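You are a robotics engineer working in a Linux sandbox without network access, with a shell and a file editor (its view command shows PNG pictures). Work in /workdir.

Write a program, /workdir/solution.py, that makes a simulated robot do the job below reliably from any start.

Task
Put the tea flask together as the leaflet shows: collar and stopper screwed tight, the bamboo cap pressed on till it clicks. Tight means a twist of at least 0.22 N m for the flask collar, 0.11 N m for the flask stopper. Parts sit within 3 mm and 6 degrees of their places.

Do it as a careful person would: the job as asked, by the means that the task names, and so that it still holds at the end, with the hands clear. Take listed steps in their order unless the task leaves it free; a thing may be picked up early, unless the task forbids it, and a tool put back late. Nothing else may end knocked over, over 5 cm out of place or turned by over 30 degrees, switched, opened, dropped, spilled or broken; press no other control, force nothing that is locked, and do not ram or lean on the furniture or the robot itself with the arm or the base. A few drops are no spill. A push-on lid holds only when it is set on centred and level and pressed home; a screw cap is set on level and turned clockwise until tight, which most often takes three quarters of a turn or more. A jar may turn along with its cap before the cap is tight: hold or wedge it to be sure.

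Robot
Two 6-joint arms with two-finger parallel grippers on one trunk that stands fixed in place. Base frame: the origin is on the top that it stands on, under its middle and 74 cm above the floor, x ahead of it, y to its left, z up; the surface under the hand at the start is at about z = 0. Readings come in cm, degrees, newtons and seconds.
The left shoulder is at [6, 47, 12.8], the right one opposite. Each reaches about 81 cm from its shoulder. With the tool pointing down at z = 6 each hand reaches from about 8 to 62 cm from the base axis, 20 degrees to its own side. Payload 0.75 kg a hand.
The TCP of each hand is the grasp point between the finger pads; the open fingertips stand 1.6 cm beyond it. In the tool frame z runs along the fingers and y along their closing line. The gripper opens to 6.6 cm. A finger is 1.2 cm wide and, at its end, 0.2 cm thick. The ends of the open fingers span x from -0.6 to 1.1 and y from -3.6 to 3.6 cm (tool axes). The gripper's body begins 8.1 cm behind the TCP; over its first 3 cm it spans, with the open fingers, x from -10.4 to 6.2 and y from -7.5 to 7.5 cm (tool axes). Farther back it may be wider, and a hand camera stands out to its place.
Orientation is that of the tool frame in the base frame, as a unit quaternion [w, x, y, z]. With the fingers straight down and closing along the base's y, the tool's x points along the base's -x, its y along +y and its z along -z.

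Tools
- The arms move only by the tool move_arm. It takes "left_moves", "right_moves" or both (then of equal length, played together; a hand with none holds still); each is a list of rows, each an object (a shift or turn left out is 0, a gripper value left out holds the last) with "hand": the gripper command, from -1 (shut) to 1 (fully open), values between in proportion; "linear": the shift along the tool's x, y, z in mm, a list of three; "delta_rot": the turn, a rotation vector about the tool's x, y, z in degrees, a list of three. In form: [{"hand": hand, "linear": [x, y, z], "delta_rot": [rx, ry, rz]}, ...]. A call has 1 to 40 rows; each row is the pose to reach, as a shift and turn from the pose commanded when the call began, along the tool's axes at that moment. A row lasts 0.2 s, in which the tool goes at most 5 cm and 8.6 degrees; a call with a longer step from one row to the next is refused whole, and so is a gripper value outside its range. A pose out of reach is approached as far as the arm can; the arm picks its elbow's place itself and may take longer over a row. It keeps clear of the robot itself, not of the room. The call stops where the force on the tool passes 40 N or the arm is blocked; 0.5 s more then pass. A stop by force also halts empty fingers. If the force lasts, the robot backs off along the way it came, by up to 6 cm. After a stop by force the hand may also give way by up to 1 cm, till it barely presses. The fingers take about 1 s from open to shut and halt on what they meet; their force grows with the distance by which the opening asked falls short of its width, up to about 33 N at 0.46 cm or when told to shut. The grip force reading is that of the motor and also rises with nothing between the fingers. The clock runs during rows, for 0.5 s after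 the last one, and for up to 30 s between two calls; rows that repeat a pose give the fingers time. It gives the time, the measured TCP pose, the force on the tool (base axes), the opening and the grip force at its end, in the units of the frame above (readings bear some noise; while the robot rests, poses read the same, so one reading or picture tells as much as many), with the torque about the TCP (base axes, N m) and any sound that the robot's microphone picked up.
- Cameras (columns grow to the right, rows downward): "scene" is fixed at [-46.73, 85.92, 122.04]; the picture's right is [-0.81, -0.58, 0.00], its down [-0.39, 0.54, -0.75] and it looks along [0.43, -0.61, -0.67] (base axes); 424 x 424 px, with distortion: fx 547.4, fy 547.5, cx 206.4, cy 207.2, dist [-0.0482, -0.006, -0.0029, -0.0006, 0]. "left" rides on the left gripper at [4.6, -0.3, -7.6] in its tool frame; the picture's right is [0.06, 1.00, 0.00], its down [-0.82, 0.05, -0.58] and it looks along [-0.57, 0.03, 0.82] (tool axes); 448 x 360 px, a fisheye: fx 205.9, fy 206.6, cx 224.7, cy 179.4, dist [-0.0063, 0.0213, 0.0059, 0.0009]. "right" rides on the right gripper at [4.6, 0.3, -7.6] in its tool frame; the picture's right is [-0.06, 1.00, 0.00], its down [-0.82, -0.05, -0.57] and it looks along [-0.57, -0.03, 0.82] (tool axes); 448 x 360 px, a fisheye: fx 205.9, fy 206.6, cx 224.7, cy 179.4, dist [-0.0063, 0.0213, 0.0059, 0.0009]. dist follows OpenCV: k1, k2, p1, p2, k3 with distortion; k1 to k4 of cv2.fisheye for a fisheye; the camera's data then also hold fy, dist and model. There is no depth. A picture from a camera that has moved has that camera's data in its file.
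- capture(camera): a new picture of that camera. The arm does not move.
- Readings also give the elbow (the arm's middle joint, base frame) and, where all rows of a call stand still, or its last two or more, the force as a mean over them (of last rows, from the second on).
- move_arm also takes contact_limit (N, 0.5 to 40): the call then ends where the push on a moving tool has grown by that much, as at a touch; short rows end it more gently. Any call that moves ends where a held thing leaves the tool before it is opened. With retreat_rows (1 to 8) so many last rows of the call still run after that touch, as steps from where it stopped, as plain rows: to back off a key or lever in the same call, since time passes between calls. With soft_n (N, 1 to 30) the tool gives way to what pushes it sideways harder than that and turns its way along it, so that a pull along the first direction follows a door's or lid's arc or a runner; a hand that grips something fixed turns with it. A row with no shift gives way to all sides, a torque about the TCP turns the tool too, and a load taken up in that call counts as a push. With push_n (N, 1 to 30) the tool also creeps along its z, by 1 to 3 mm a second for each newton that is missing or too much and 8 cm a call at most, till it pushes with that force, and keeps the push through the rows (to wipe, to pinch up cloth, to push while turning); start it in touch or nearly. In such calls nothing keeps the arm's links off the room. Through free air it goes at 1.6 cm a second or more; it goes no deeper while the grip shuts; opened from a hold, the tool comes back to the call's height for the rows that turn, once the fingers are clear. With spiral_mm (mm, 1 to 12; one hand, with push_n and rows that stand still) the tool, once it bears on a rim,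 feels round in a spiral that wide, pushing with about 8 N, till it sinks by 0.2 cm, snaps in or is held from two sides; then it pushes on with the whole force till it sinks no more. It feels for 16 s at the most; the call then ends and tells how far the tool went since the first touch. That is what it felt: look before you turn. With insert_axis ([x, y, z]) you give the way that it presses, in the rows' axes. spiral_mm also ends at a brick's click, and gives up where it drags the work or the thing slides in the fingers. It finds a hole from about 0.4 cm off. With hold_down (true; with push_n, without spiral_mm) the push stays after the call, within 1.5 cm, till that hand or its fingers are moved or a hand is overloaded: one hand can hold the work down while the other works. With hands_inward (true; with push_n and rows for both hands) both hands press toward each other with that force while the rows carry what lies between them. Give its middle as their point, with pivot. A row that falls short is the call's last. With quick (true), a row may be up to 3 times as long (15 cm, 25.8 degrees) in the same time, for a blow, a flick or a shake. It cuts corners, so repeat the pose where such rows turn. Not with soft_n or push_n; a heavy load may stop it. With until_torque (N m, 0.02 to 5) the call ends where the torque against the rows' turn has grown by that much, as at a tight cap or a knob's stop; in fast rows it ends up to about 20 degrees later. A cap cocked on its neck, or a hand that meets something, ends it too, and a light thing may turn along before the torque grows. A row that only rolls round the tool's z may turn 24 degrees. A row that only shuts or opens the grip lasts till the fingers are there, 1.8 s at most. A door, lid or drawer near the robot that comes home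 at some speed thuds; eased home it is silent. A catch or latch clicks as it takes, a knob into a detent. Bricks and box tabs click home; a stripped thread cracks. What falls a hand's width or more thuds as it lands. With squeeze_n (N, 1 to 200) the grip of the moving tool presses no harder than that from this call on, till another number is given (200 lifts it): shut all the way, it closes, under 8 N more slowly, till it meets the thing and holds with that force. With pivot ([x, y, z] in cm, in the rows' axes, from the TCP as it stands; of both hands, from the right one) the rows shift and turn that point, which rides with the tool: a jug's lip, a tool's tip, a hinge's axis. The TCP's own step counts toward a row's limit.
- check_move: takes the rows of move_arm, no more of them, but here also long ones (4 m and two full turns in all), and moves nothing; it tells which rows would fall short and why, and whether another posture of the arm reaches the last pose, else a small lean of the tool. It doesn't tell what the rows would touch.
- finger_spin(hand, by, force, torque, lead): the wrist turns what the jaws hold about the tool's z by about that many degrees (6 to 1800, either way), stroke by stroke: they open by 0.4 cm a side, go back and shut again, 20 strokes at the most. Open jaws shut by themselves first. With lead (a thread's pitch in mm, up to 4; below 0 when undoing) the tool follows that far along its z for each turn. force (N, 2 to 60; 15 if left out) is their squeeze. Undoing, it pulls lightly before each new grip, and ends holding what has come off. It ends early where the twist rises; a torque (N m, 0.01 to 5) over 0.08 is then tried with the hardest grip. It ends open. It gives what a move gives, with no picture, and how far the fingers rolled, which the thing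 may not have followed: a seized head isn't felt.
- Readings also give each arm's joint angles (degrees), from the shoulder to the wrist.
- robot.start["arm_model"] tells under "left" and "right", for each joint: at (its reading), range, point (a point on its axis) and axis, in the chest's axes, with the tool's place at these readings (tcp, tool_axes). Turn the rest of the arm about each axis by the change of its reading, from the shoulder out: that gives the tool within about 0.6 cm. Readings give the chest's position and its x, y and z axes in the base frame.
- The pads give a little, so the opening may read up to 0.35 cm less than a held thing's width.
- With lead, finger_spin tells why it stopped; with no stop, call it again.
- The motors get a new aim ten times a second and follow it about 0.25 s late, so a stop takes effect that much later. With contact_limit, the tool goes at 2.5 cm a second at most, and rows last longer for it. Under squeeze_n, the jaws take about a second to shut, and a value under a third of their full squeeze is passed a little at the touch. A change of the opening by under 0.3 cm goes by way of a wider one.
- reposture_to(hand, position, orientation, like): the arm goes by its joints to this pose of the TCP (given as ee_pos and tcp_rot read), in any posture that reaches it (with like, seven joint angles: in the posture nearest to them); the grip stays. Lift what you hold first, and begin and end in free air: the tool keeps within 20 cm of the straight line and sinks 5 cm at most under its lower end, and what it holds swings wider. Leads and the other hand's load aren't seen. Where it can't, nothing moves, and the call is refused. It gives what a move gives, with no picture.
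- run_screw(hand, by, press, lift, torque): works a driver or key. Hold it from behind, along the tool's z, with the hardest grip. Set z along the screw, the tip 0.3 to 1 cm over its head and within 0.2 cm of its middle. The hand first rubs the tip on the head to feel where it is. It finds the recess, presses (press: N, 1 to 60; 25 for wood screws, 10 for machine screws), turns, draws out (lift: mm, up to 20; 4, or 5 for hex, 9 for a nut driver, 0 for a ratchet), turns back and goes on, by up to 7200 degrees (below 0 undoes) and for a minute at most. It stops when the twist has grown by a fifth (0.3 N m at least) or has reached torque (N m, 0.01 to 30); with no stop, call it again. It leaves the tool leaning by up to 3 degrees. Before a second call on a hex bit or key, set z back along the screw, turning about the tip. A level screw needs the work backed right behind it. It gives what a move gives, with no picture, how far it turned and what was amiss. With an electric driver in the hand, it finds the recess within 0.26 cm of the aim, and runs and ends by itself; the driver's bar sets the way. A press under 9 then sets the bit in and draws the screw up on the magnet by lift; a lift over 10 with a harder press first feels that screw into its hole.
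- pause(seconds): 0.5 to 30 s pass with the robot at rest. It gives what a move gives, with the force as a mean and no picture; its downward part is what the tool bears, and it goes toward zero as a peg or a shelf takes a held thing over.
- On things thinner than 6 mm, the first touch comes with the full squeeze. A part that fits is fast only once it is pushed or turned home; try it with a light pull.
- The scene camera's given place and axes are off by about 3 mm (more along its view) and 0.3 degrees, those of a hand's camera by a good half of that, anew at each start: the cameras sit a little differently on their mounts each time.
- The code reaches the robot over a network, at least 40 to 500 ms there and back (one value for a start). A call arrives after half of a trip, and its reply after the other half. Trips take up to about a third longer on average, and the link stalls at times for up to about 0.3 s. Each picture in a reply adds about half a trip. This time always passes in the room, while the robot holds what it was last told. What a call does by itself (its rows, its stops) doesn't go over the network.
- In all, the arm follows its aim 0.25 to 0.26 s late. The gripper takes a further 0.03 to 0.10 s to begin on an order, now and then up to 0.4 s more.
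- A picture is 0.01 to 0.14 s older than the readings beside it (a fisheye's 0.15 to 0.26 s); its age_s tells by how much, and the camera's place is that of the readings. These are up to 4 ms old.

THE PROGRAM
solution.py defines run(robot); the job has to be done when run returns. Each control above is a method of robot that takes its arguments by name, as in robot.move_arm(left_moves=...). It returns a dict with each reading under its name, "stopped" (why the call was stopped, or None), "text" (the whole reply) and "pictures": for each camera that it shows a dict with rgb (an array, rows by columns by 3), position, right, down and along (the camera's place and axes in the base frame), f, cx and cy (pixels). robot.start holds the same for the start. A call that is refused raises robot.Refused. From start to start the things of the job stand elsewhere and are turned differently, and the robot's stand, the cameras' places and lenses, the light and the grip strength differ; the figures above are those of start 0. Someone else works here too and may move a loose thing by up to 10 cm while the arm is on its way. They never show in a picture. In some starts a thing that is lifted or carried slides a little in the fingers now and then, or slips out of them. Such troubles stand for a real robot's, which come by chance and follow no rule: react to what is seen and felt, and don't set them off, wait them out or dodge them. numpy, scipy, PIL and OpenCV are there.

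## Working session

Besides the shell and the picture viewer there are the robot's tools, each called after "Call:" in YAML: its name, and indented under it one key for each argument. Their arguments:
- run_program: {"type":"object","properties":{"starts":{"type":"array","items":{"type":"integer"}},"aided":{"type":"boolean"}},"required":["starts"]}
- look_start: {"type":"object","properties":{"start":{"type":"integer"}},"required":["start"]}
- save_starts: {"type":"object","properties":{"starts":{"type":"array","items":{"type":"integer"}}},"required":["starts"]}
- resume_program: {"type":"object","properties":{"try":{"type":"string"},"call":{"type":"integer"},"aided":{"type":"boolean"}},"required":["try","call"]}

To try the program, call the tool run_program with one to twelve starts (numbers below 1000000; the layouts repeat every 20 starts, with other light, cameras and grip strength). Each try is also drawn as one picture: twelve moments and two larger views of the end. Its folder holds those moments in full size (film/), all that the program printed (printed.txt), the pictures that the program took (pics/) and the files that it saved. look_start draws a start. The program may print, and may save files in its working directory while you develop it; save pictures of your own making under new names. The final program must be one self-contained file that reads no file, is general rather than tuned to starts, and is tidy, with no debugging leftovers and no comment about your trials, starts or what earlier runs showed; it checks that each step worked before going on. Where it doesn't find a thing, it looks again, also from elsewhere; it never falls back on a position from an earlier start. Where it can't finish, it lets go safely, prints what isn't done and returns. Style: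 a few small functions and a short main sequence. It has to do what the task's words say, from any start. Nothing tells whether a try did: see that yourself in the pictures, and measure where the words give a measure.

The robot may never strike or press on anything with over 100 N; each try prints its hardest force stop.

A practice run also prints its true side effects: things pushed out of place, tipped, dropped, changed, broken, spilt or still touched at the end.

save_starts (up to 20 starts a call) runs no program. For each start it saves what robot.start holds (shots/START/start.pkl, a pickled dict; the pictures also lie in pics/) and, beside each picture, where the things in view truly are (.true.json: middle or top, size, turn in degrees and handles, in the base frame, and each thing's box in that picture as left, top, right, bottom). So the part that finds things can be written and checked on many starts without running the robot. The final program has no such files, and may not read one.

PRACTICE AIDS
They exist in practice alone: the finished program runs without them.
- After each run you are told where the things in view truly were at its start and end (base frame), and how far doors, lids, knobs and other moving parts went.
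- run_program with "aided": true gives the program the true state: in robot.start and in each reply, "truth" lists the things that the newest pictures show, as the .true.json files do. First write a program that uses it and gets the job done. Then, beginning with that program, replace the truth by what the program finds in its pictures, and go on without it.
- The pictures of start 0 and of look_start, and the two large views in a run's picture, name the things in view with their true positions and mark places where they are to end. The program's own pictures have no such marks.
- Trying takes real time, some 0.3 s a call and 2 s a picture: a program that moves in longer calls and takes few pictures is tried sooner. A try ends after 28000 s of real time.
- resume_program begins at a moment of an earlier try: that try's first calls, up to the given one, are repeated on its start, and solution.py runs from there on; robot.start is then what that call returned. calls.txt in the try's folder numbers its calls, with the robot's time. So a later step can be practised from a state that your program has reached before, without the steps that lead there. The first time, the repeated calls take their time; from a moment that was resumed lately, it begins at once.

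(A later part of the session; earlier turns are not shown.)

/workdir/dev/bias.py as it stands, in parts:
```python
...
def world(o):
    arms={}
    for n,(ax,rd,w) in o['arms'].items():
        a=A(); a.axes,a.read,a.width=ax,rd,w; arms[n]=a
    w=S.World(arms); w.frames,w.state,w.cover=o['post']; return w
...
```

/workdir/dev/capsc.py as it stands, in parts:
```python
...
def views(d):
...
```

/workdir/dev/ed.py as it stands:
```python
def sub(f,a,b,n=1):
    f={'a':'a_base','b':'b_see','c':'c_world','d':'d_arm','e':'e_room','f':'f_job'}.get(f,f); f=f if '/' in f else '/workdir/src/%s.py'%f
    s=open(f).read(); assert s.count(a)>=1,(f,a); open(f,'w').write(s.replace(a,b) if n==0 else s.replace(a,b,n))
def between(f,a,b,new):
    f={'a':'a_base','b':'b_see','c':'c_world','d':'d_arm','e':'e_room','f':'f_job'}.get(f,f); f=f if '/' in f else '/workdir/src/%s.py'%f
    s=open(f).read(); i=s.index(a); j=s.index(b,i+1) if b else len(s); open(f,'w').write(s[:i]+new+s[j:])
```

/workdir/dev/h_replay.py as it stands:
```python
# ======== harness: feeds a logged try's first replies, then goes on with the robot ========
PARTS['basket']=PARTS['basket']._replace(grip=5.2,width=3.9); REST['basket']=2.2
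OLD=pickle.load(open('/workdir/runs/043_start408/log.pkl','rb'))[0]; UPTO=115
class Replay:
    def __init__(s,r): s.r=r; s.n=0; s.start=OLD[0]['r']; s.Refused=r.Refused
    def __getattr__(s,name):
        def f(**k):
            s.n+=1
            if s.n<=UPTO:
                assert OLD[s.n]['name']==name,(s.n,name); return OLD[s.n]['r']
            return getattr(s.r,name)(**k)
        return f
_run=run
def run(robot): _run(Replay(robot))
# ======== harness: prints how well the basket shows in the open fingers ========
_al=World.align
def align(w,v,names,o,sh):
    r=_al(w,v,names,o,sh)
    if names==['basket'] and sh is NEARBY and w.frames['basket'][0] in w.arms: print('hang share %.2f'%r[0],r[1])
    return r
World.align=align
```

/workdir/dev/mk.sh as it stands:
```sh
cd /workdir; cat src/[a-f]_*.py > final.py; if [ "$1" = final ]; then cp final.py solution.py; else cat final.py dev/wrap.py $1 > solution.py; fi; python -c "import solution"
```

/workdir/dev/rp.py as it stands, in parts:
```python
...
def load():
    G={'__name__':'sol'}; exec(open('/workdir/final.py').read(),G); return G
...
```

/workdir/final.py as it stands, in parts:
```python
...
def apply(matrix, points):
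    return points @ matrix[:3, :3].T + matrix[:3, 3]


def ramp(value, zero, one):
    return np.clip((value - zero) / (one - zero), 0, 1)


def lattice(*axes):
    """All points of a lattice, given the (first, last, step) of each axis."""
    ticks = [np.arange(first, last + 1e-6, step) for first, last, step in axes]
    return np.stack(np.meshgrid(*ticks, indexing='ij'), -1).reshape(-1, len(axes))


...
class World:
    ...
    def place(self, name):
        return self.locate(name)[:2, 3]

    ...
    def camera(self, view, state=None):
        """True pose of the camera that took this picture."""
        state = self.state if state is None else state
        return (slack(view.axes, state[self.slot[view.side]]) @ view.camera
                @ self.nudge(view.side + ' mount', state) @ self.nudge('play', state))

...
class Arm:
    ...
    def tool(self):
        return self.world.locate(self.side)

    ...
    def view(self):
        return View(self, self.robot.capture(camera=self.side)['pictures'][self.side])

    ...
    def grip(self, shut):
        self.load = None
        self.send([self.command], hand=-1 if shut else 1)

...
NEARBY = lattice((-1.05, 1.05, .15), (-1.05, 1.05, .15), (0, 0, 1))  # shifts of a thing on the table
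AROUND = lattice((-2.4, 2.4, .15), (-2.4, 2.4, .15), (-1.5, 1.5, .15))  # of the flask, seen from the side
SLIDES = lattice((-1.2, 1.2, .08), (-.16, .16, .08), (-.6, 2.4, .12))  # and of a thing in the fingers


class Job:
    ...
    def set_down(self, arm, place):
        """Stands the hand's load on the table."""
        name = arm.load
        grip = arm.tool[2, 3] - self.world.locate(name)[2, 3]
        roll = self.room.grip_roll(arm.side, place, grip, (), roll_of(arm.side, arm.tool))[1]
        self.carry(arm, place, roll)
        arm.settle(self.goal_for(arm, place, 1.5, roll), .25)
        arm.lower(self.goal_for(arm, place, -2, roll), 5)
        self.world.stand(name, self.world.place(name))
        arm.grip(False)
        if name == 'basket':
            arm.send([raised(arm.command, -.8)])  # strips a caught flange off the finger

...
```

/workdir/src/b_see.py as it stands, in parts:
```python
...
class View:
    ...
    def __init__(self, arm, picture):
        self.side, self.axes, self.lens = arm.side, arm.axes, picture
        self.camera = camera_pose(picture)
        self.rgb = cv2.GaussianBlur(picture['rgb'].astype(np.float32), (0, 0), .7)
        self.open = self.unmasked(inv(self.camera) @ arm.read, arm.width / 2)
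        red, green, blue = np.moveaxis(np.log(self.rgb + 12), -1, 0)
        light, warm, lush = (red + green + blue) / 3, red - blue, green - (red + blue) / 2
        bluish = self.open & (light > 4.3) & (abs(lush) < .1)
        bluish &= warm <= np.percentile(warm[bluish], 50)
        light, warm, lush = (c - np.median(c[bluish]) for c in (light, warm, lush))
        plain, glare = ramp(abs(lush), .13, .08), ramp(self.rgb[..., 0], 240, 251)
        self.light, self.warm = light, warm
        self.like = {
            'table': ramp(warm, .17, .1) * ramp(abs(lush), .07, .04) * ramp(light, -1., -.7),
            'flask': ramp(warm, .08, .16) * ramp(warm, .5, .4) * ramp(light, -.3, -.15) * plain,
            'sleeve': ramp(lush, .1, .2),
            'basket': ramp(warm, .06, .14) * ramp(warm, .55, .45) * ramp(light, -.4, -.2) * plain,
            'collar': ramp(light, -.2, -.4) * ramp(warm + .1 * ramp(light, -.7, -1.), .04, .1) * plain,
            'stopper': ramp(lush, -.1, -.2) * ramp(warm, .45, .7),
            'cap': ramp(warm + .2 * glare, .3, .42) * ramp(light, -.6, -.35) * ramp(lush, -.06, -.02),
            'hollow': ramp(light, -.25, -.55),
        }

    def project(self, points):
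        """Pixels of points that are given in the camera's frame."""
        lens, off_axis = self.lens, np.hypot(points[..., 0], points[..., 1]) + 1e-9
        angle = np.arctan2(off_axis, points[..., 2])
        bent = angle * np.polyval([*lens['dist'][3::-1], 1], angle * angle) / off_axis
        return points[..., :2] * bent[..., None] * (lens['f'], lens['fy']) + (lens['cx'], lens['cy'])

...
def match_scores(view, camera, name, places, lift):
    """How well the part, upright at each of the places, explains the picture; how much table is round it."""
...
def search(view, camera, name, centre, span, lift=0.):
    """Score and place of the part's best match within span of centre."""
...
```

View /workdir/dev/capv.png

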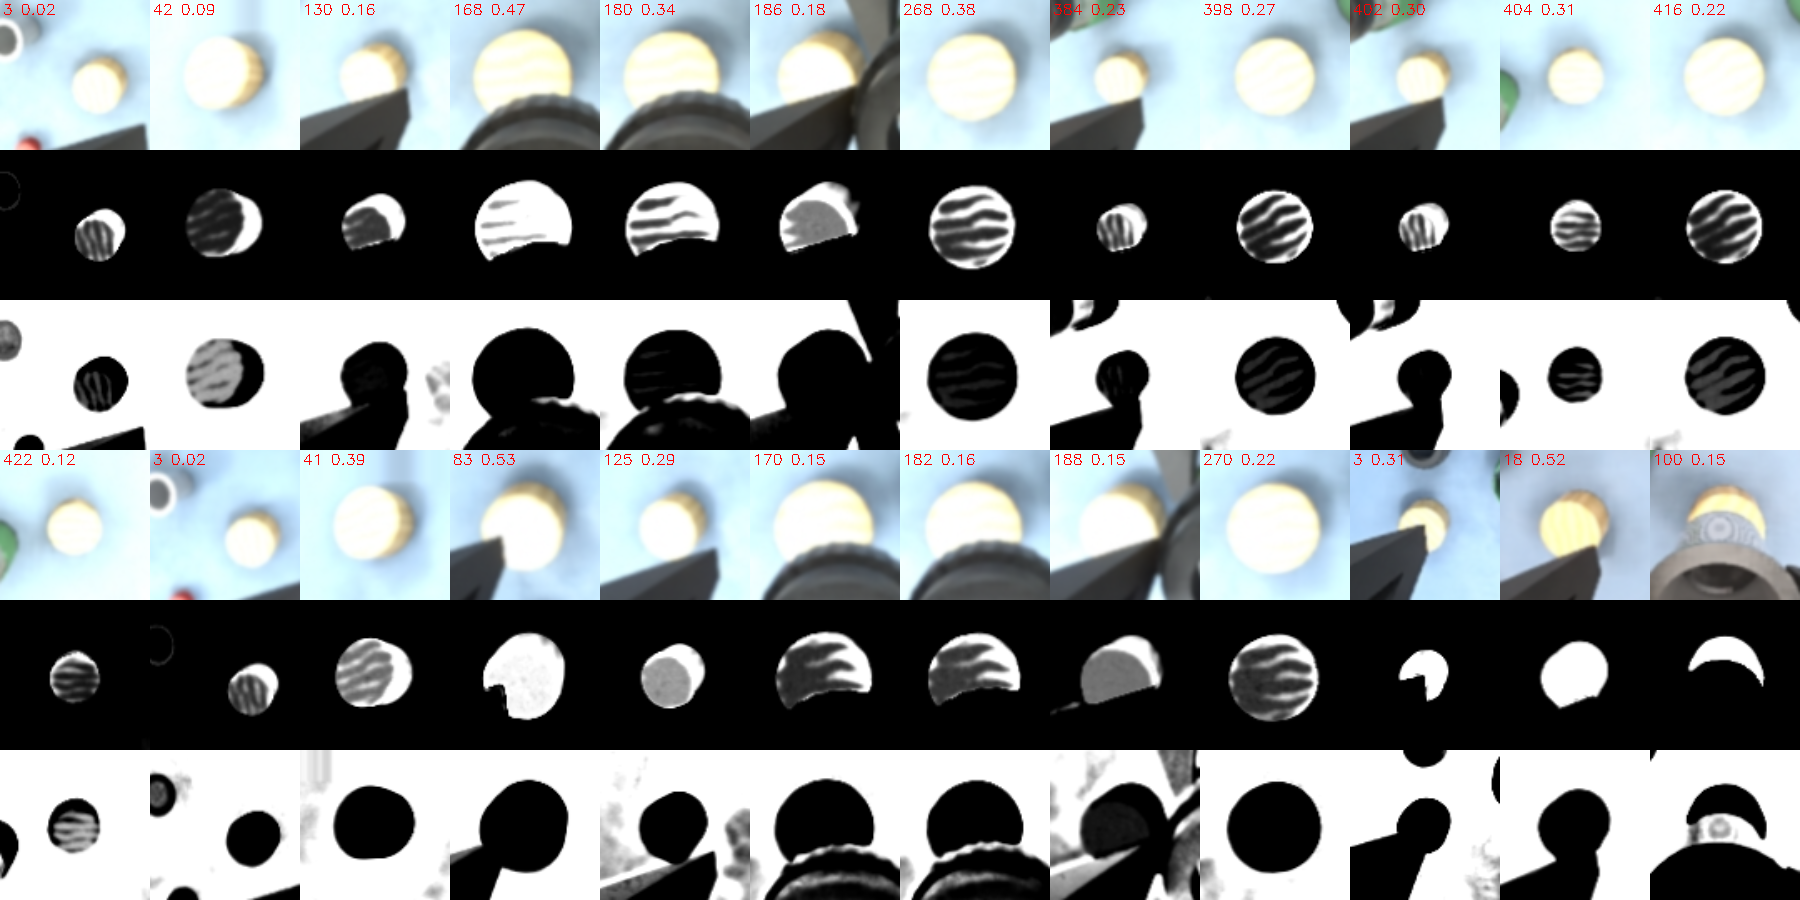

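```bash
cd /workdir/dev && python - <<'E'
from ed import *
sub('b',"warm + .2 * glare","warm + .3 * glare")
sub('f',"""        arm.grip(False)
        if name == 'basket' and self.world.align(arm.view(), [name], np.zeros(3), NEARBY)[0] > .55:
""","""        arm.grip(False)
        if name == 'basket' and self.world.align(arm.view(), [name], np.zeros(3), ASIDE @ arm.tool[:3, :3].T)[0] > .45:
""")
sub('f',"""SLIDES = lattice((-1.2, 1.2, .08), (-.16, .16, .08), (-.6, 2.4, .12))  # and of a thing in the fingers
""","""SLIDES = lattice((-1.2, 1.2, .08), (-.16, .16, .08), (-.6, 2.4, .12))  # of a thing in the fingers
ASIDE = lattice((-.3, .3, .1), (-1.6, 1.6, .1), (-.3, .3, .15))  # and of one that follows an opening finger
""")
E
sh mk.sh dev/h_replay.py; python capsc.py 043_start406 052_start1026 052_start1071 052_start1092 | grep -v "sleeve\|collar\|flask\|basket\|stopper"
cat > fp.py <<'E'
# best true and best false whole-table score per part in the first survey
from capsc import *
for d in sys.argv[1:]:
    V=[x for x in views('../runs/'+d)][:6]; w=V[-1][2]; o=[]
    for n in F.PARTS:
        tr=fa=0
        for j,v,_,_ in V:
            pl=np.array([24.,0])+F.lattice((-42,42,.6),(-42,42,.6)); s,t=F.match_scores(v,w.camera(v),n,pl,0.); s=s*F.ramp(t,.1,.6)
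            near=np.linalg.norm(pl-w.place(n),axis=1)<3
            tr=max(tr,F.search(v,w.camera(v),n,pl[near][s[near].argmax()],.8)[0]); 
            c=pl[~near][s[~near].argmax()]
            if np.linalg.norm(c-w.place(n))>4: fa=max(fa,F.search(v,w.camera(v),n,c,.8)[0])
        o.append('%s %.2f/%.2f'%(n[:3],tr,fa))
    print(d[8:],*o)
E
python fp.py 043_start406 052_start1026 052_start1071 052_start1092 052_start1033 052_start1015 024_start118 024_start127 028_start228
```

```text
043_start406
   cap l0.05 l0.91 l0.44 r1.00 l0.24 l0.49 l0.39 l0.21 l0.54 r0.94 r0.82 l0.97 l0.34 l0.98 l0.98 l0.41 l0.37 l0.59 l0.99 l0.40 l0.66 l0.53 l0.99 l1.00 l0.94 l0.85
052_start1026
   cap l0.02 l1.00 l0.99 l0.39 l0.53 r0.62 l0.30 l0.19 l0.19 l0.25 l0.26 r0.82 l1.00 l0.99
052_start1071
   cap l0.31 l0.99 l1.00 l0.75 l1.00 l0.71
052_start1092
   cap r0.96 r0.98 r0.52 r0.15 r1.00 r0.43 r0.42 r1.00 r1.00 r0.76
t406 fla 0.83/0.63 sle 0.95/0.25 bas 0.97/0.24 col 1.00/0.24 sto 0.99/0.13 cap 0.96/0.46
t1026 fla 0.87/0.66 sle 0.93/0.25 bas 0.99/0.23 col 1.00/0.24 sto 1.00/0.06 cap 1.00/0.28
t1071 fla 0.95/0.43 sle 0.98/0.24 bas 1.00/0.19 col 0.99/0.51 sto 1.00/0.06 cap 1.00/0.37
t1092 fla 0.95/0.52 sle 0.99/0.25 bas 1.00/0.27 col 1.00/0.28 sto 0.98/0.06 cap 0.99/0.78
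t1033 fla 0.90/0.44 sle 0.99/0.25 bas 0.99/0.18 col 1.00/0.29 sto 1.00/0.06 cap 1.00/0.35
t1015 fla 0.91/0.40 sle 1.00/0.25 bas 1.00/0.33 col 0.80/0.28 sto 1.00/0.06 cap 0.93/0.46
t118 fla 0.87/0.55 sle 0.99/0.26 bas 1.00/0.26 col 0.98/0.29 sto 0.99/0.06 cap 1.00/0.82
t127 fla 0.82/0.60 sle 0.98/0.25 bas 1.00/0.56 col 0.92/0.21 sto 1.00/0.06 cap 0.98/0.38
t228 fla 0.94/0.57 sle 1.00/0.25 bas 1.00/0.33 col 0.96/0.26 sto 1.00/0.06 cap 0.99/0.47
```

Call:
resume_program:
  try: "043_start408"
  call: 115

```text
start 408: the program ran to its end; ended at 769 s after 346 calls; force stops 0; side effects: none; picture: runs/054_start408/film.png
truly, at the start (base frame, cm): glass flask middle [22.1, -7.1, 6.0], turned -67.0 degrees; grip sleeve middle [24.5, 24.6, 2.8], turned 29.0 degrees; leaf basket middle [25.5, 9.7, 2.7], turned 160.0 degrees; flask collar middle [39.0, 4.7, 1.5], turned 80.0 degrees; flask stopper middle [27.6, -20.1, 1.2], turned -104.0 degrees; bamboo flask cap middle [36.5, -8.1, 1.7], turned -62.0 degrees; tea flask leaflet middle [55.1, 10.5, 13.3], turned -88.0 degrees
truly, at the end (base frame, cm): glass flask middle [19.3, -2.5, 6.0], turned -63.0 degrees; grip sleeve middle [19.3, -2.6, 3.8], turned 4.0 degrees; leaf basket middle [19.3, -2.5, 9.5], turned -179.0 degrees; flask collar middle [19.3, -2.5, 12.2], turned -52.0 degrees; bamboo flask cap middle [19.3, -2.5, 14.2], turned -41.0 degrees; dark wedge middle [31.2, 51.0, 1.9], turned -100.0 degrees
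Mounting the basket: the basket hangs on a finger
Mounting the basket: the basket is not where it was
real 575
```

```bash
cd /workdir/dev && grep -n -A22 "hangs" ../runs/054_start408/trace.txt | cut -c1-170; cat > fpv.py <<'E'
from capsc import *
import cv2
T=[]
for d in sys.argv[1:]:
    V=[x for x in views('../runs/'+d)][:6]; w=V[-1][2]; n='cap'; best=(0,)
    for j,v,_,_ in V:
        pl=np.array([24.,0])+F.lattice((-42,42,.6),(-42,42,.6)); s,t=F.match_scores(v,w.camera(v),n,pl,0.); s=s*F.ramp(t,.1,.6)
        near=np.linalg.norm(pl-w.place(n),axis=1)<4
        c=pl[~near][s[~near].argmax()]; s,c=F.search(v,w.camera(v),n,c,.8)
        if s>best[0]: best=(s,v,c)
    s,v,c=best; p=v.project(F.apply(F.inv(w.camera(v)),np.array([[*c,1.5]])))[0]
    cc=lambda im:cv2.resize(cv2.getRectSubPix(im.astype(np.float32),(90,90),(float(p[0]),float(p[1]))),(200,200))
    a=cc(v.rgb)[...,::-1].copy(); cv2.putText(a,'%s %.2f'%(d[9:],s),(2,14),0,.5,(0,0,255),1)
    T.append(np.vstack([a]+[np.dstack([cc(v.like[k])*255]*3) for k in('cap','table')]))
cv2.imwrite('capv.png',np.hstack(T).astype(np.uint8))
E
python fpv.py 043_start406 052_start1026 052_start1071 052_start1092 052_start1015 024_start118 024_start127 028_start228
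```

```text
64:118 TROUBLE in set_on the basket hangs on a finger
65-119   route [[17.9, -1.9, 19.4], [21.9, 2.1, 19.4], [26.0, 6.0, 19.4]]
66-121       learn [-0.13  0.55  0.2  -0.25 -0.41  0.16]
67-122       learn [ 0.2  -0.7   0.18 -0.28  0.09 -0.33]
68-123   settle l 3 [25.97  6.32  6.37] miss [ 0.02  0.06 -0.22  0.1   0.36  0.24] lag [ 0.07 -0.16  0.38]
69-126   lower l 3 [25.97  6.32  2.87] miss [ 0.02  0.11 -2.27  0.45  0.2   0.18] F [-0.7, -0.7, 11.7]
70-128 SET_DOWN [] 9 calls t=227
71-131 LET_GO [] 13 calls t=234
72-145   see l [113, 62, 96, 70] fla[19.1 -2.6] sle t0.4 z1.19 bas[21.7  5.2] sto[ 27.9 -20.3]
73-145   see l [90, 49, 96, 52, 67, 65] fla[19.1 -2.6] sle t0.4 z1.18 bas[21.6  5.1] col[39.   4.8] sto[ 27.8 -20.5] cap[36.7 -8.1]
74-145   see l [44, 62, 70, 66] bas[21.6  5.1] col[39.   4.8] sto[ 27.8 -20.5] cap[36.7 -8.1]
75-145   see r [87, 70, 89, 56, 28] fla[19.  -2.5] sle t0.4 z1.15 bas[21.6  5.3] sto[ 27.7 -20.2] cap[36.6 -8. ]
76-145   see r [54, 51, 96, 36, 57, 63] fla[18.9 -2.5] sle t0.4 z1.15 bas[21.5  5.3] col[38.8  4.8] sto[ 27.6 -20.1] cap[36.5 -7.9]
77-145   see r [60, 62, 56, 65] bas[21.5  5.3] col[38.8  4.8] sto[ 27.6 -20.1] cap[36.5 -7.9]
78-145 SURVEY ['basket'] 14 calls t=263
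79-145 station basket [18.9 -2.5] 1.2
80-147   see l [109, 62, 96, 62, 67] fla[18.9 -2.5] sle t0.5 z1.15 bas[21.5  5.3] col[38.8  4.8] sto[ 27.6 -20.1]
81-149       learn [-0.19  0.69 -0.15  0.12  0.12  0.44]
82-150       learn [ 0.08 -0.69  0.25 -0.22 -0.02 -0.11]
83-151   settle l 3 [21.52  5.29  7.68] miss [-0.05  0.09 -0.24  0.19  0.03  0.03] lag [-0.04 -0.16  0.48]
84-152   see l [16, 62, 48, 39] fla[18.9 -2.5] sle t0.5 z1.15 col[38.8  4.9] sto[ 27.5 -20.1]
85-152 TROUBLE in pick the basket is not where it was
86-155 LET_GO [] 3 calls t=292
```

View /workdir/dev/capv.png

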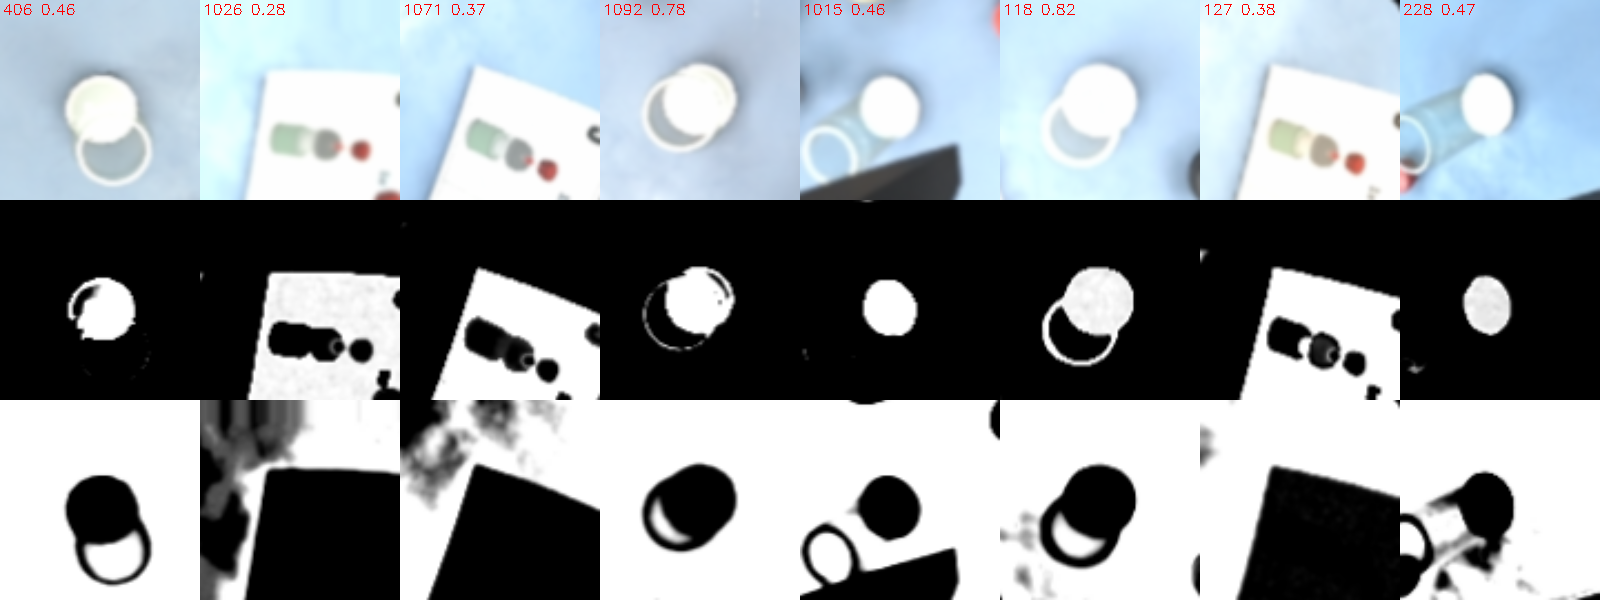

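```bash
cd /workdir/dev && python - <<'E'
from ed import *
sub('b',"""            'cap': ramp(warm + .3 * glare, .3, .42) * ramp(light, -.6, -.35) * ramp(lush, -.06, -.02),
""","""            'cap': np.maximum(ramp(warm, .3, .42) * ramp(light, -.6, -.35) * ramp(lush, -.06, -.02), .75 * glare),
""")
E
sh mk.sh; python capsc.py 043_start406 052_start1026 052_start1071 052_start1092 | grep -v "sleeve\|collar\|flask\|basket\|stopper"; python fp.py 043_start406 052_start1026 052_start1092 024_start118
cat > pv.py <<'E'
import pickle,numpy as np,cv2,sys
L,_=pickle.load(open('../runs/%s/log.pkl'%sys.argv[1],'rb')); a,b=int(sys.argv[2]),int(sys.argv[3])
ims=[]
for i in range(a,min(b+1,len(L))):
    c=L[i]; r=c['r']
    if c['name']=='capture':
        p=list(r['pictures'].values())[0]; im=p['rgb'][:300,:,::-1].copy(); cv2.putText(im,str(i),(5,25),0,.8,(0,0,255),2); ims.append(im)
    elif len(sys.argv)>4: s=sys.argv[4]; print(i,c['name'][:4],r.get(s+'_ee_pos'),r.get(s+'_force'),r.get(s+'_gripper_width'),r.get('heard') or '')
ims=ims[:12]
while len(ims)%4: ims.append(ims[0]*0)
cv2.imwrite('pv.png',np.vstack([np.hstack(ims[i:i+4]) for i in range(0,len(ims),4)]))
E
python pv.py 054_start408 115 160 left | head -18
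```

```text
043_start406
   cap l0.08 l0.85 l0.59 r0.81 l0.34 l0.31 l0.29 l0.20 l0.56 r0.94 r0.80 l0.58 l0.38 l0.61 l0.97 l0.56 l0.39 l0.50 l0.90 l0.56 l0.44 l0.48 l0.99 l0.66 l0.86 l0.78
052_start1026
   cap l0.05 l0.81 l0.99 l0.59 l0.38 r0.63 l0.32 l0.26 l0.25 l0.22 l0.58 r0.81 l0.72 l0.90
052_start1071
   cap l0.30 l0.99 l1.00 l0.56 l0.70 l0.70
052_start1092
   cap r0.60 r0.93 r0.47 r0.13 r0.81 r0.44 r0.43 r0.91 r0.89 r0.76
t406 fla 0.83/0.63 sle 0.95/0.25 bas 0.97/0.24 col 1.00/0.24 sto 0.99/0.13 cap 0.93/0.30
t1026 fla 0.87/0.66 sle 0.93/0.25 bas 0.99/0.23 col 1.00/0.24 sto 1.00/0.06 cap 1.00/0.29
t1092 fla 0.95/0.52 sle 0.99/0.25 bas 1.00/0.27 col 1.00/0.28 sto 0.98/0.06 cap 0.94/0.43
t118 fla 0.87/0.55 sle 0.99/0.26 bas 1.00/0.26 col 0.98/0.29 sto 0.99/0.06 cap 1.00/0.52
115 move [17.42, -3.65, 14.01] [3.2, -14.7, 1.5] 3.88 
116 move [17.27, -3.55, 14.04] [0.5, 0.3, -2.4] 6.57 
118 move [17.27, -3.56, 14.07] [-0.3, -3.5, 0.4] 3.95 
119 move [17.33, -2.98, 19.4] [-3.8, 18.7, -7.4] 3.95 
120 move [25.4, 4.88, 18.29] [6.7, -14.1, 1.7] 3.95 
121 move [25.86, 4.64, 6.21] [0.4, -1.4, 4.0] 3.95 
122 move [25.54, 5.9, 6.23] [1.0, -3.4, 3.9] 3.95 
123 move [25.71, 5.13, 6.64] [0.6, -1.7, 4.0] 3.96 
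124 move [25.59, 5.25, 6.01] [0.3, -0.8, 5.3] 3.96 
125 move [25.69, 5.12, 5.4] [0.8, -1.5, 4.5] 3.96 
126 move [25.71, 5.08, 5.19] [-0.7, -0.7, 11.7] 3.96 
127 move [25.87, 5.25, 4.79] [0.4, 0.2, 4.3] 6.6 
128 move [26.12, 5.34, 4.1] [1.2, -1.6, 5.0] 6.6 
129 move [25.84, 6.05, 19.43] [0.4, -1.2, -5.8] 6.6 
130 move [13.42, 27.02, 28.98] [2.7, -6.1, 4.8] 6.6 
131 move [13.42, 27.04, 28.97] [3.1, -5.0, 4.2] 6.6 
132 move [19.8, 19.08, 31.33] [-4.7, 7.5, -7.8] 6.6 
134 move [26.9, 10.82, 31.2] [-6.3, 10.8, -9.3] 6.6 
```

View /workdir/dev/pv.png

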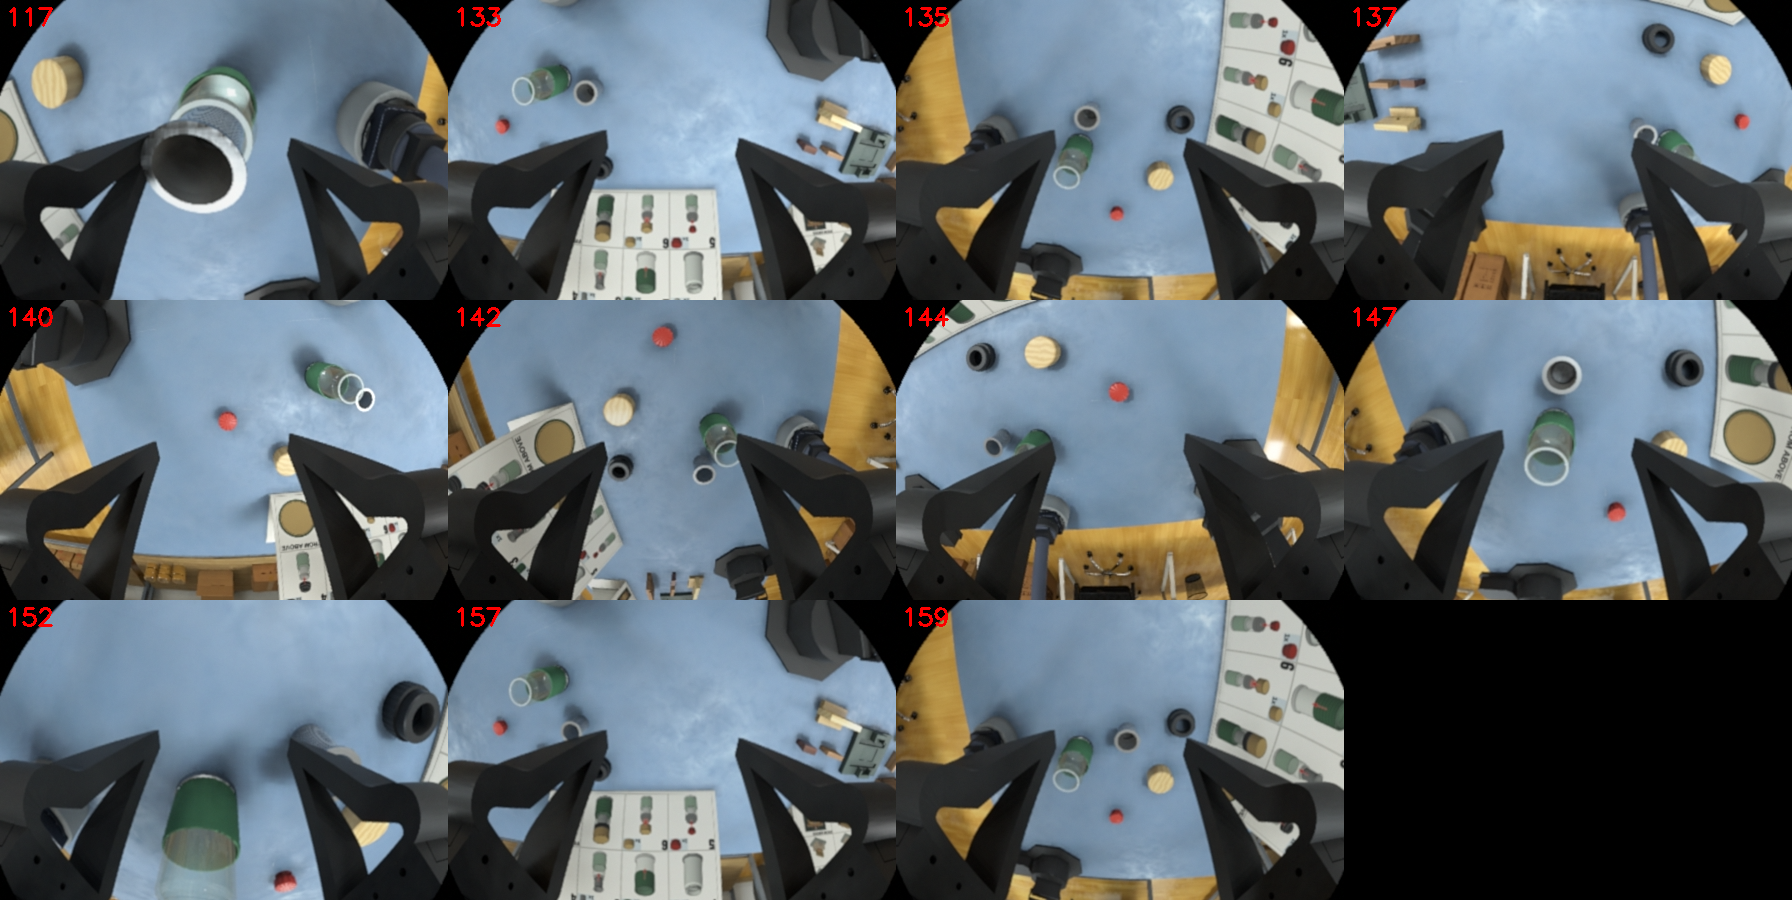

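```bash
cd /workdir && sh dev/mk.sh
```

```text
(no output)
```

Call:
run_program:
  starts: [412,413,414,415,416,417,418,419,420,421,422,423]

```text
start 412: the program ran to its end; ended at 629 s after 416 calls; force stops 0; side effects: none; picture: runs/055_start412/film.png
truly, at the start (base frame, cm): glass flask middle [30.8, -14.8, 6.0], turned -168.0 degrees; grip sleeve middle [24.3, 4.0, 2.8], turned 117.0 degrees; leaf basket middle [35.4, -28.4, 2.7], turned -174.0 degrees; flask collar middle [30.2, 15.0, 1.5], turned -117.0 degrees; flask stopper middle [38.8, -0.4, 1.2], turned -149.0 degrees; bamboo flask cap middle [18.6, -8.5, 1.7], turned 73.0 degrees; dark wedge middle [31.1, 46.0, 1.9], turned -100.0 degrees; long mould wall middle [40.0, 50.5, 3.6], turned -93.0 degrees; press block middle [23.0, 52.0, 3.1], turned -96.0 degrees; short mould wall middle [32.0, 55.0, 1.8], turned -10.0 degrees; iron mould bed middle [31.0, 71.0, 1.9], turned -90.0 degrees; tea flask leaflet middle [55.8, -7.5, 13.3], turned -81.0 degrees; steel lock bar middle [42.5, 73.0, 0.5], turned -2.0 degrees; brick mould leaflet middle [59.3, 71.0, 13.3], turned -90.0 degrees
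truly, at the end (base frame, cm): glass flask middle [16.5, 1.6, 6.0], turned -143.0 degrees; grip sleeve middle [16.5, 1.6, 3.8], turned -13.0 degrees; leaf basket middle [16.4, 1.5, 9.5], turned -133.0 degrees; flask collar middle [16.5, 1.6, 12.2], turned -150.0 degrees; bamboo flask cap middle [16.5, 1.6, 14.2], turned -9.0 degrees; dark wedge middle [31.1, 46.0, 1.9], turned -100.0 degrees; press block middle [23.0, 52.0, 3.1], turned -96.0 degrees; short mould wall middle [32.0, 55.0, 1.8], turned -10.0 degrees; long mould wall middle [40.0, 50.5, 3.6], turned -93.0 degrees
Mounting the stopper: the stopper is not where it was
real 626

start 413: the program ran to its end; ended at 637 s after 413 calls; force stops 0; side effects: none; picture: runs/055_start413/film.png
truly, at the start (base frame, cm): glass flask middle [17.3, 15.8, 6.0], turned 47.0 degrees; grip sleeve middle [18.9, -7.8, 2.8], turned -17.0 degrees; leaf basket middle [22.0, 1.9, 2.7], turned -163.0 degrees; flask collar middle [29.7, 2.5, 1.5], turned -83.0 degrees; flask stopper middle [32.3, -17.4, 1.2], turned 65.0 degrees; bamboo flask cap middle [28.1, 12.2, 1.7], turned 107.0 degrees; tea flask leaflet middle [51.8, -5.1, 13.3], turned -89.0 degrees; dark wedge middle [26.2, 51.0, 1.9], turned -100.0 degrees; long mould wall middle [35.0, 55.5, 3.6], turned -93.0 degrees; press block middle [18.0, 57.0, 3.1], turned -96.0 degrees; short mould wall middle [27.0, 60.0, 1.8], turned -10.0 degrees
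truly, at the end (base frame, cm): glass flask middle [17.4, 2.6, 6.0], turned 39.0 degrees; grip sleeve middle [17.3, 2.5, 3.8], turned 62.0 degrees; leaf basket middle [17.4, 2.6, 9.5], turned 70.0 degrees; flask collar middle [17.4, 2.6, 12.2], turned -56.0 degrees; bamboo flask cap middle [17.4, 2.6, 14.2], turned 93.0 degrees; dark wedge middle [26.2, 51.0, 1.9], turned -100.0 degrees; press block middle [18.0, 57.0, 3.1], turned -96.0 degrees; long mould wall middle [35.0, 55.5, 3.6], turned -93.0 degrees; short mould wall middle [27.0, 60.0, 1.8], turned -10.0 degrees
real 648

start 414: the program ran to its end; ended at 808 s after 426 calls; force stops 0; side effects: none; picture: runs/055_start414/film.png
truly, at the start (base frame, cm): glass flask middle [17.0, -6.0, 6.0], turned 112.0 degrees; grip sleeve middle [28.9, 7.4, 2.8], turned 154.0 degrees; leaf basket middle [35.6, -3.5, 2.7], turned -88.0 degrees; flask collar middle [24.7, 30.9, 1.5], turned 108.0 degrees; flask stopper middle [30.6, -21.1, 1.2], turned 35.0 degrees; bamboo flask cap middle [14.2, 7.4, 1.7], turned 166.0 degrees; tea flask leaflet middle [54.8, 1.5, 13.3], turned -84.0 degrees
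truly, at the end (base frame, cm): glass flask middle [22.4, -1.2, 6.0], turned 108.0 degrees; grip sleeve middle [22.4, -1.2, 3.8], turned 55.0 degrees; flask collar middle [22.4, -1.2, 12.2], turned 53.0 degrees; bamboo flask cap middle [22.4, -1.2, 14.2], turned -107.0 degrees; dark wedge middle [31.2, 51.0, 1.9], turned -100.0 degrees; press block middle [23.0, 57.0, 3.1], turned -96.0 degrees
Mounting the basket: the basket was moved
real 783

start 415: the program ran to its end; ended at 589 s after 405 calls; force stops 0; side effects: none; picture: runs/055_start415/film.png
truly, at the start (base frame, cm): glass flask middle [26.4, 2.1, 6.0], turned 98.0 degrees; grip sleeve middle [15.2, -10.0, 2.8], turned -58.0 degrees; leaf basket middle [24.0, -8.9, 2.7], turned 80.0 degrees; flask collar middle [21.2, 31.6, 1.5], turned -87.0 degrees; flask stopper middle [18.8, 14.0, 1.2], turned 100.0 degrees; bamboo flask cap middle [13.8, 2.1, 1.7], turned -22.0 degrees; tea flask leaflet middle [51.1, 0.4, 13.3], turned -87.0 degrees; dark wedge middle [26.2, 51.0, 1.9], turned -100.0 degrees; long mould wall middle [35.0, 55.5, 3.6], turned -93.0 degrees
truly, at the end (base frame, cm): glass flask middle [26.0, 0.3, 6.0], turned 95.0 degrees; grip sleeve middle [26.0, 0.3, 3.8], turned -52.0 degrees; leaf basket middle [26.0, 0.3, 9.5], turned -150.0 degrees; flask collar middle [26.0, 0.3, 12.2], turned -117.0 degrees; bamboo flask cap middle [26.0, 0.3, 14.2], turned 38.0 degrees; dark wedge middle [26.2, 51.0, 1.9], turned -100.0 degrees; press block middle [18.0, 57.0, 3.1], turned -96.0 degrees; long mould wall middle [35.0, 55.5, 3.6], turned -93.0 degrees; short mould wall middle [27.0, 60.0, 1.8], turned -10.0 degrees
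real 634

start 416: the program ran to its end; ended at 622 s after 394 calls; force stops 0; side effects: none; picture: runs/055_start416/film.png
truly, at the start (base frame, cm): glass flask middle [35.7, 3.5, 6.0], turned -175.0 degrees; grip sleeve middle [26.5, -11.9, 2.8], turned 128.0 degrees; leaf basket middle [36.9, -4.3, 2.7], turned 67.0 degrees; flask collar middle [17.0, 15.7, 1.5], turned -167.0 degrees; flask stopper middle [14.5, -7.3, 1.2], turned -168.0 degrees; bamboo flask cap middle [32.6, -24.9, 1.7], turned 27.0 degrees; dark wedge middle [31.1, 36.0, 1.9], turned -100.0 degrees; tea flask leaflet middle [57.9, -8.0, 13.3], turned -91.0 degrees; long mould wall middle [40.0, 40.5, 3.6], turned -93.0 degrees; press block middle [23.0, 42.0, 3.1], turned -96.0 degrees; short mould wall middle [32.0, 45.0, 1.8], turned -10.0 degrees
truly, at the end (base frame, cm): glass flask middle [26.7, 0.3, 6.0], turned 174.0 degrees; grip sleeve middle [26.7, 0.3, 3.8], turned 134.0 degrees; leaf basket middle [26.7, 0.3, 9.5], turned 91.0 degrees; flask collar middle [26.7, 0.3, 12.2], turned -172.0 degrees; flask stopper middle [26.7, 0.3, 13.9], turned 4.0 degrees; bamboo flask cap middle [26.7, 0.3, 14.2], turned 58.0 degrees; press block middle [23.0, 42.0, 3.1], turned -96.0 degrees; short mould wall middle [32.0, 45.0, 1.8], turned -10.0 degrees; long mould wall middle [40.0, 40.5, 3.6], turned -93.0 degrees
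real 659

start 417: the program ran to its end; ended at 602 s after 433 calls; force stops 0; side effects: none; picture: runs/055_start417/film.png
truly, at the start (base frame, cm): glass flask middle [37.3, -12.5, 6.0], turned -121.0 degrees; grip sleeve middle [23.0, 1.2, 2.8], turned -143.0 degrees; leaf basket middle [38.9, 0.5, 2.7], turned 162.0 degrees; flask collar middle [30.8, 16.0, 1.5], turned 134.0 degrees; flask stopper middle [25.7, -13.2, 1.2], turned -179.0 degrees; bamboo flask cap middle [20.2, -19.6, 1.7], turned 97.0 degrees; tea flask leaflet middle [57.1, 2.3, 13.3], turned -91.0 degrees
truly, at the end (base frame, cm): glass flask middle [18.0, -1.5, 6.0], turned -96.0 degrees; grip sleeve middle [18.0, -1.4, 3.8], turned 65.0 degrees; leaf basket middle [18.0, -1.5, 9.5], turned 129.0 degrees; flask collar middle [18.0, -1.5, 12.2], turned 100.0 degrees; bamboo flask cap middle [18.0, -1.5, 14.2], turned 111.0 degrees; dark wedge middle [31.1, 46.0, 1.9], turned -100.0 degrees; short mould wall middle [32.0, 55.0, 1.8], turned -10.0 degrees; long mould wall middle [40.0, 50.5, 3.6], turned -93.0 degrees
real 628

start 418: the program ran to its end; ended at 704 s after 414 calls; force stops 0; side effects: none; picture: runs/055_start418/film.png
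truly, at the start (base frame, cm): glass flask middle [30.6, -10.5, 6.0], turned -88.0 degrees; grip sleeve middle [12.3, 16.8, 2.8], turned 176.0 degrees; leaf basket middle [23.6, 10.4, 2.7], turned 47.0 degrees; flask collar middle [21.0, -3.4, 1.5], turned 82.0 degrees; flask stopper middle [16.2, -15.2, 1.2], turned -126.0 degrees; bamboo flask cap middle [21.6, 29.5, 1.7], turned 93.0 degrees; tea flask leaflet middle [50.8, -4.8, 13.3], turned -79.0 degrees; dark wedge middle [26.2, 41.0, 1.9], turned -100.0 degrees; long mould wall middle [35.0, 45.5, 3.6], turned -93.0 degrees
truly, at the end (base frame, cm): glass flask middle [29.3, 0.1, 6.0], turned -80.0 degrees; grip sleeve middle [29.2, 0.1, 3.8], turned 174.0 degrees; flask collar middle [29.3, 0.1, 12.2], turned -135.0 degrees; bamboo flask cap middle [29.3, 0.1, 14.2], turned 80.0 degrees; dark wedge middle [26.2, 41.0, 1.9], turned -100.0 degrees; press block middle [18.0, 47.0, 3.1], turned -96.0 degrees; short mould wall middle [27.0, 50.0, 1.8], turned -10.0 degrees; long mould wall middle [35.0, 45.5, 3.6], turned -93.0 degrees
real 709

start 419: the program ran to its end; ended at 698 s after 408 calls; force stops 0; side effects: none; picture: runs/055_start419/film.png
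truly, at the start (base frame, cm): glass flask middle [36.2, -0.6, 6.0], turned 79.0 degrees; grip sleeve middle [34.4, 16.1, 2.8], turned -72.0 degrees; leaf basket middle [10.9, 11.5, 2.7], turned 167.0 degrees; flask collar middle [33.8, 27.2, 1.5], turned -125.0 degrees; flask stopper middle [13.0, -21.1, 1.2], turned -116.0 degrees; bamboo flask cap middle [25.5, -11.9, 1.7], turned 167.0 degrees; tea flask leaflet middle [54.7, -1.7, 13.3], turned -87.0 degrees
truly, at the end (base frame, cm): glass flask middle [25.5, 0.1, 6.0], turned 87.0 degrees; grip sleeve middle [25.5, 0.2, 3.8], turned -94.0 degrees; leaf basket middle [25.5, 0.1, 9.5], turned -176.0 degrees; flask collar middle [25.5, 0.1, 12.2], turned 176.0 degrees; bamboo flask cap middle [25.5, 0.1, 14.2], turned 173.0 degrees; dark wedge middle [31.2, 46.0, 1.9], turned -100.0 degrees; press block middle [23.0, 52.0, 3.1], turned -96.0 degrees; short mould wall middle [32.0, 55.0, 1.8], turned -10.0 degrees; long mould wall middle [40.0, 50.5, 3.6], turned -93.0 degrees
real 738

start 420: the program ran to its end; ended at 664 s after 447 calls; force stops 0; side effects: none; picture: runs/055_start420/film.png
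truly, at the start (base frame, cm): glass flask middle [21.0, 9.6, 6.0], turned 135.0 degrees; grip sleeve middle [17.0, -2.9, 2.8], turned 36.0 degrees; leaf basket middle [27.7, -7.0, 2.7], turned 118.0 degrees; flask collar middle [38.7, 8.4, 1.5], turned -30.0 degrees; flask stopper middle [32.6, -18.0, 1.2], turned 54.0 degrees; bamboo flask cap middle [14.5, -17.3, 1.7], turned -179.0 degrees; tea flask leaflet middle [48.2, -22.8, 13.3], turned -94.0 degrees; dark wedge middle [31.2, 26.0, 1.9], turned -100.0 degrees; press block middle [23.0, 32.0, 3.1], turned -96.0 degrees; long mould wall middle [40.0, 30.5, 3.6], turned -93.0 degrees; short mould wall middle [32.0, 35.0, 1.8], turned -10.0 degrees
truly, at the end (base frame, cm): glass flask middle [25.3, 1.6, 6.0], turned 136.0 degrees; grip sleeve middle [25.4, 1.7, 3.8], turned -157.0 degrees; leaf basket middle [25.3, 1.6, 9.5], turned -145.0 degrees; flask collar middle [25.3, 1.6, 12.2], turned -57.0 degrees; flask stopper middle [25.3, 1.6, 13.9], turned -104.0 degrees; bamboo flask cap middle [25.3, 1.6, 14.2], turned 171.0 degrees; press block middle [23.0, 32.0, 3.1], turned -96.0 degrees; dark wedge middle [31.2, 26.0, 1.9], turned -100.0 degrees; short mould wall middle [32.0, 35.0, 1.8], turned -10.0 degrees; long mould wall middle [40.0, 30.5, 3.6], turned -93.0 degrees; tea flask leaflet middle [48.2, -22.8, 13.3], turned -94.0 degrees; iron mould bed middle [31.0, 51.0, 1.9], turned -90.0 degrees
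Mounting the cap: the cap left the fingers
Mounting the cap: the cap was moved
real 665

start 421: the program ran to its end; ended at 701 s after 391 calls; force stops 0; side effects: none; picture: runs/055_start421/film.png
truly, at the start (base frame, cm): glass flask middle [19.3, -14.1, 6.0], turned -177.0 degrees; grip sleeve middle [24.1, -4.1, 2.8], turned 118.0 degrees; leaf basket middle [31.7, -27.6, 2.7], turned 70.0 degrees; flask collar middle [13.1, 16.9, 1.5], turned -177.0 degrees; flask stopper middle [15.5, -6.0, 1.2], turned 22.0 degrees; bamboo flask cap middle [33.3, 13.1, 1.7], turned 157.0 degrees; dark wedge middle [31.1, 46.0, 1.9], turned -100.0 degrees; long mould wall middle [40.0, 50.5, 3.6], turned -93.0 degrees; press block middle [23.0, 52.0, 3.1], turned -96.0 degrees; short mould wall middle [32.0, 55.0, 1.8], turned -10.0 degrees; iron mould bed middle [31.0, 71.0, 1.9], turned -90.0 degrees; steel lock bar middle [42.5, 73.0, 0.5], turned -2.0 degrees; brick mould leaflet middle [59.3, 71.0, 13.3], turned -90.0 degrees
truly, at the end (base frame, cm): glass flask middle [19.7, 3.0, 6.0], turned -166.0 degrees; grip sleeve middle [19.7, 3.0, 3.8], turned -154.0 degrees; flask collar middle [19.7, 3.0, 12.2], turned 179.0 degrees; bamboo flask cap middle [19.7, 3.0, 14.2], turned 136.0 degrees; dark wedge middle [31.1, 46.0, 1.9], turned -100.0 degrees; press block middle [23.0, 52.0, 3.1], turned -96.0 degrees; short mould wall middle [32.0, 55.0, 1.8], turned -10.0 degrees; long mould wall middle [40.0, 50.5, 3.6], turned -93.0 degrees
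real 737

start 422: the program ran to its end; ended at 782 s after 426 calls; force stops 0; side effects: none; picture: runs/055_start422/film.png
truly, at the start (base frame, cm): glass flask middle [23.8, 8.4, 6.0], turned 57.0 degrees; grip sleeve middle [7.0, 15.4, 2.8], turned 31.0 degrees; leaf basket middle [35.6, -3.9, 2.7], turned -149.0 degrees; flask collar middle [40.0, 22.9, 1.5], turned -157.0 degrees; flask stopper middle [23.1, -17.1, 1.2], turned -137.0 degrees; bamboo flask cap middle [26.2, -4.1, 1.7], turned 166.0 degrees; tea flask leaflet middle [56.0, -6.2, 13.3], turned -94.0 degrees; dark wedge middle [31.2, 46.0, 1.9], turned -100.0 degrees; long mould wall middle [40.0, 50.5, 3.6], turned -93.0 degrees; press block middle [23.0, 52.0, 3.1], turned -96.0 degrees
truly, at the end (base frame, cm): glass flask middle [18.8, 2.7, 6.0], turned 47.0 degrees; grip sleeve middle [18.8, 2.7, 3.8], turned 45.0 degrees; leaf basket middle [18.7, 2.7, 9.5], turned -131.0 degrees; flask collar middle [18.8, 2.7, 12.2], turned 155.0 degrees; bamboo flask cap middle [18.8, 2.7, 14.3], turned 41.0 degrees; dark wedge middle [31.2, 46.0, 1.9], turned -100.0 degrees; press block middle [23.0, 52.0, 3.1], turned -96.0 degrees; long mould wall middle [40.0, 50.5, 3.6], turned -93.0 degrees
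real 779

start 423: the program ran to its end; ended at 785 s after 444 calls; force stops 0; side effects: none; picture: runs/055_start423/film.png
truly, at the start (base frame, cm): glass flask middle [28.4, -5.4, 6.0], turned 42.0 degrees; grip sleeve middle [36.8, 26.7, 2.8], turned -46.0 degrees; leaf basket middle [29.2, -26.5, 2.7], turned -71.0 degrees; flask collar middle [20.6, 11.2, 1.5], turned -91.0 degrees; flask stopper middle [38.0, -3.6, 1.2], turned 161.0 degrees; bamboo flask cap middle [24.0, 20.7, 1.7], turned -14.0 degrees; tea flask leaflet middle [52.1, -6.8, 13.3], turned -89.0 degrees
truly, at the end (base frame, cm): glass flask middle [26.7, 0.1, 6.0], turned 45.0 degrees; grip sleeve middle [26.7, 0.1, 3.8], turned -79.0 degrees; leaf basket middle [26.7, 0.1, 9.5], turned -40.0 degrees; flask collar middle [26.7, 0.1, 12.2], turned -105.0 degrees; bamboo flask cap middle [26.7, 0.1, 14.2], turned -29.0 degrees; dark wedge middle [31.2, 46.0, 1.9], turned -100.0 degrees; press block middle [23.0, 52.0, 3.1], turned -96.0 degrees; short mould wall middle [32.0, 55.0, 1.8], turned -10.0 degrees; long mould wall middle [40.0, 50.5, 3.6], turned -93.0 degrees
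Mounting the stopper: the stopper was moved
real 782
```

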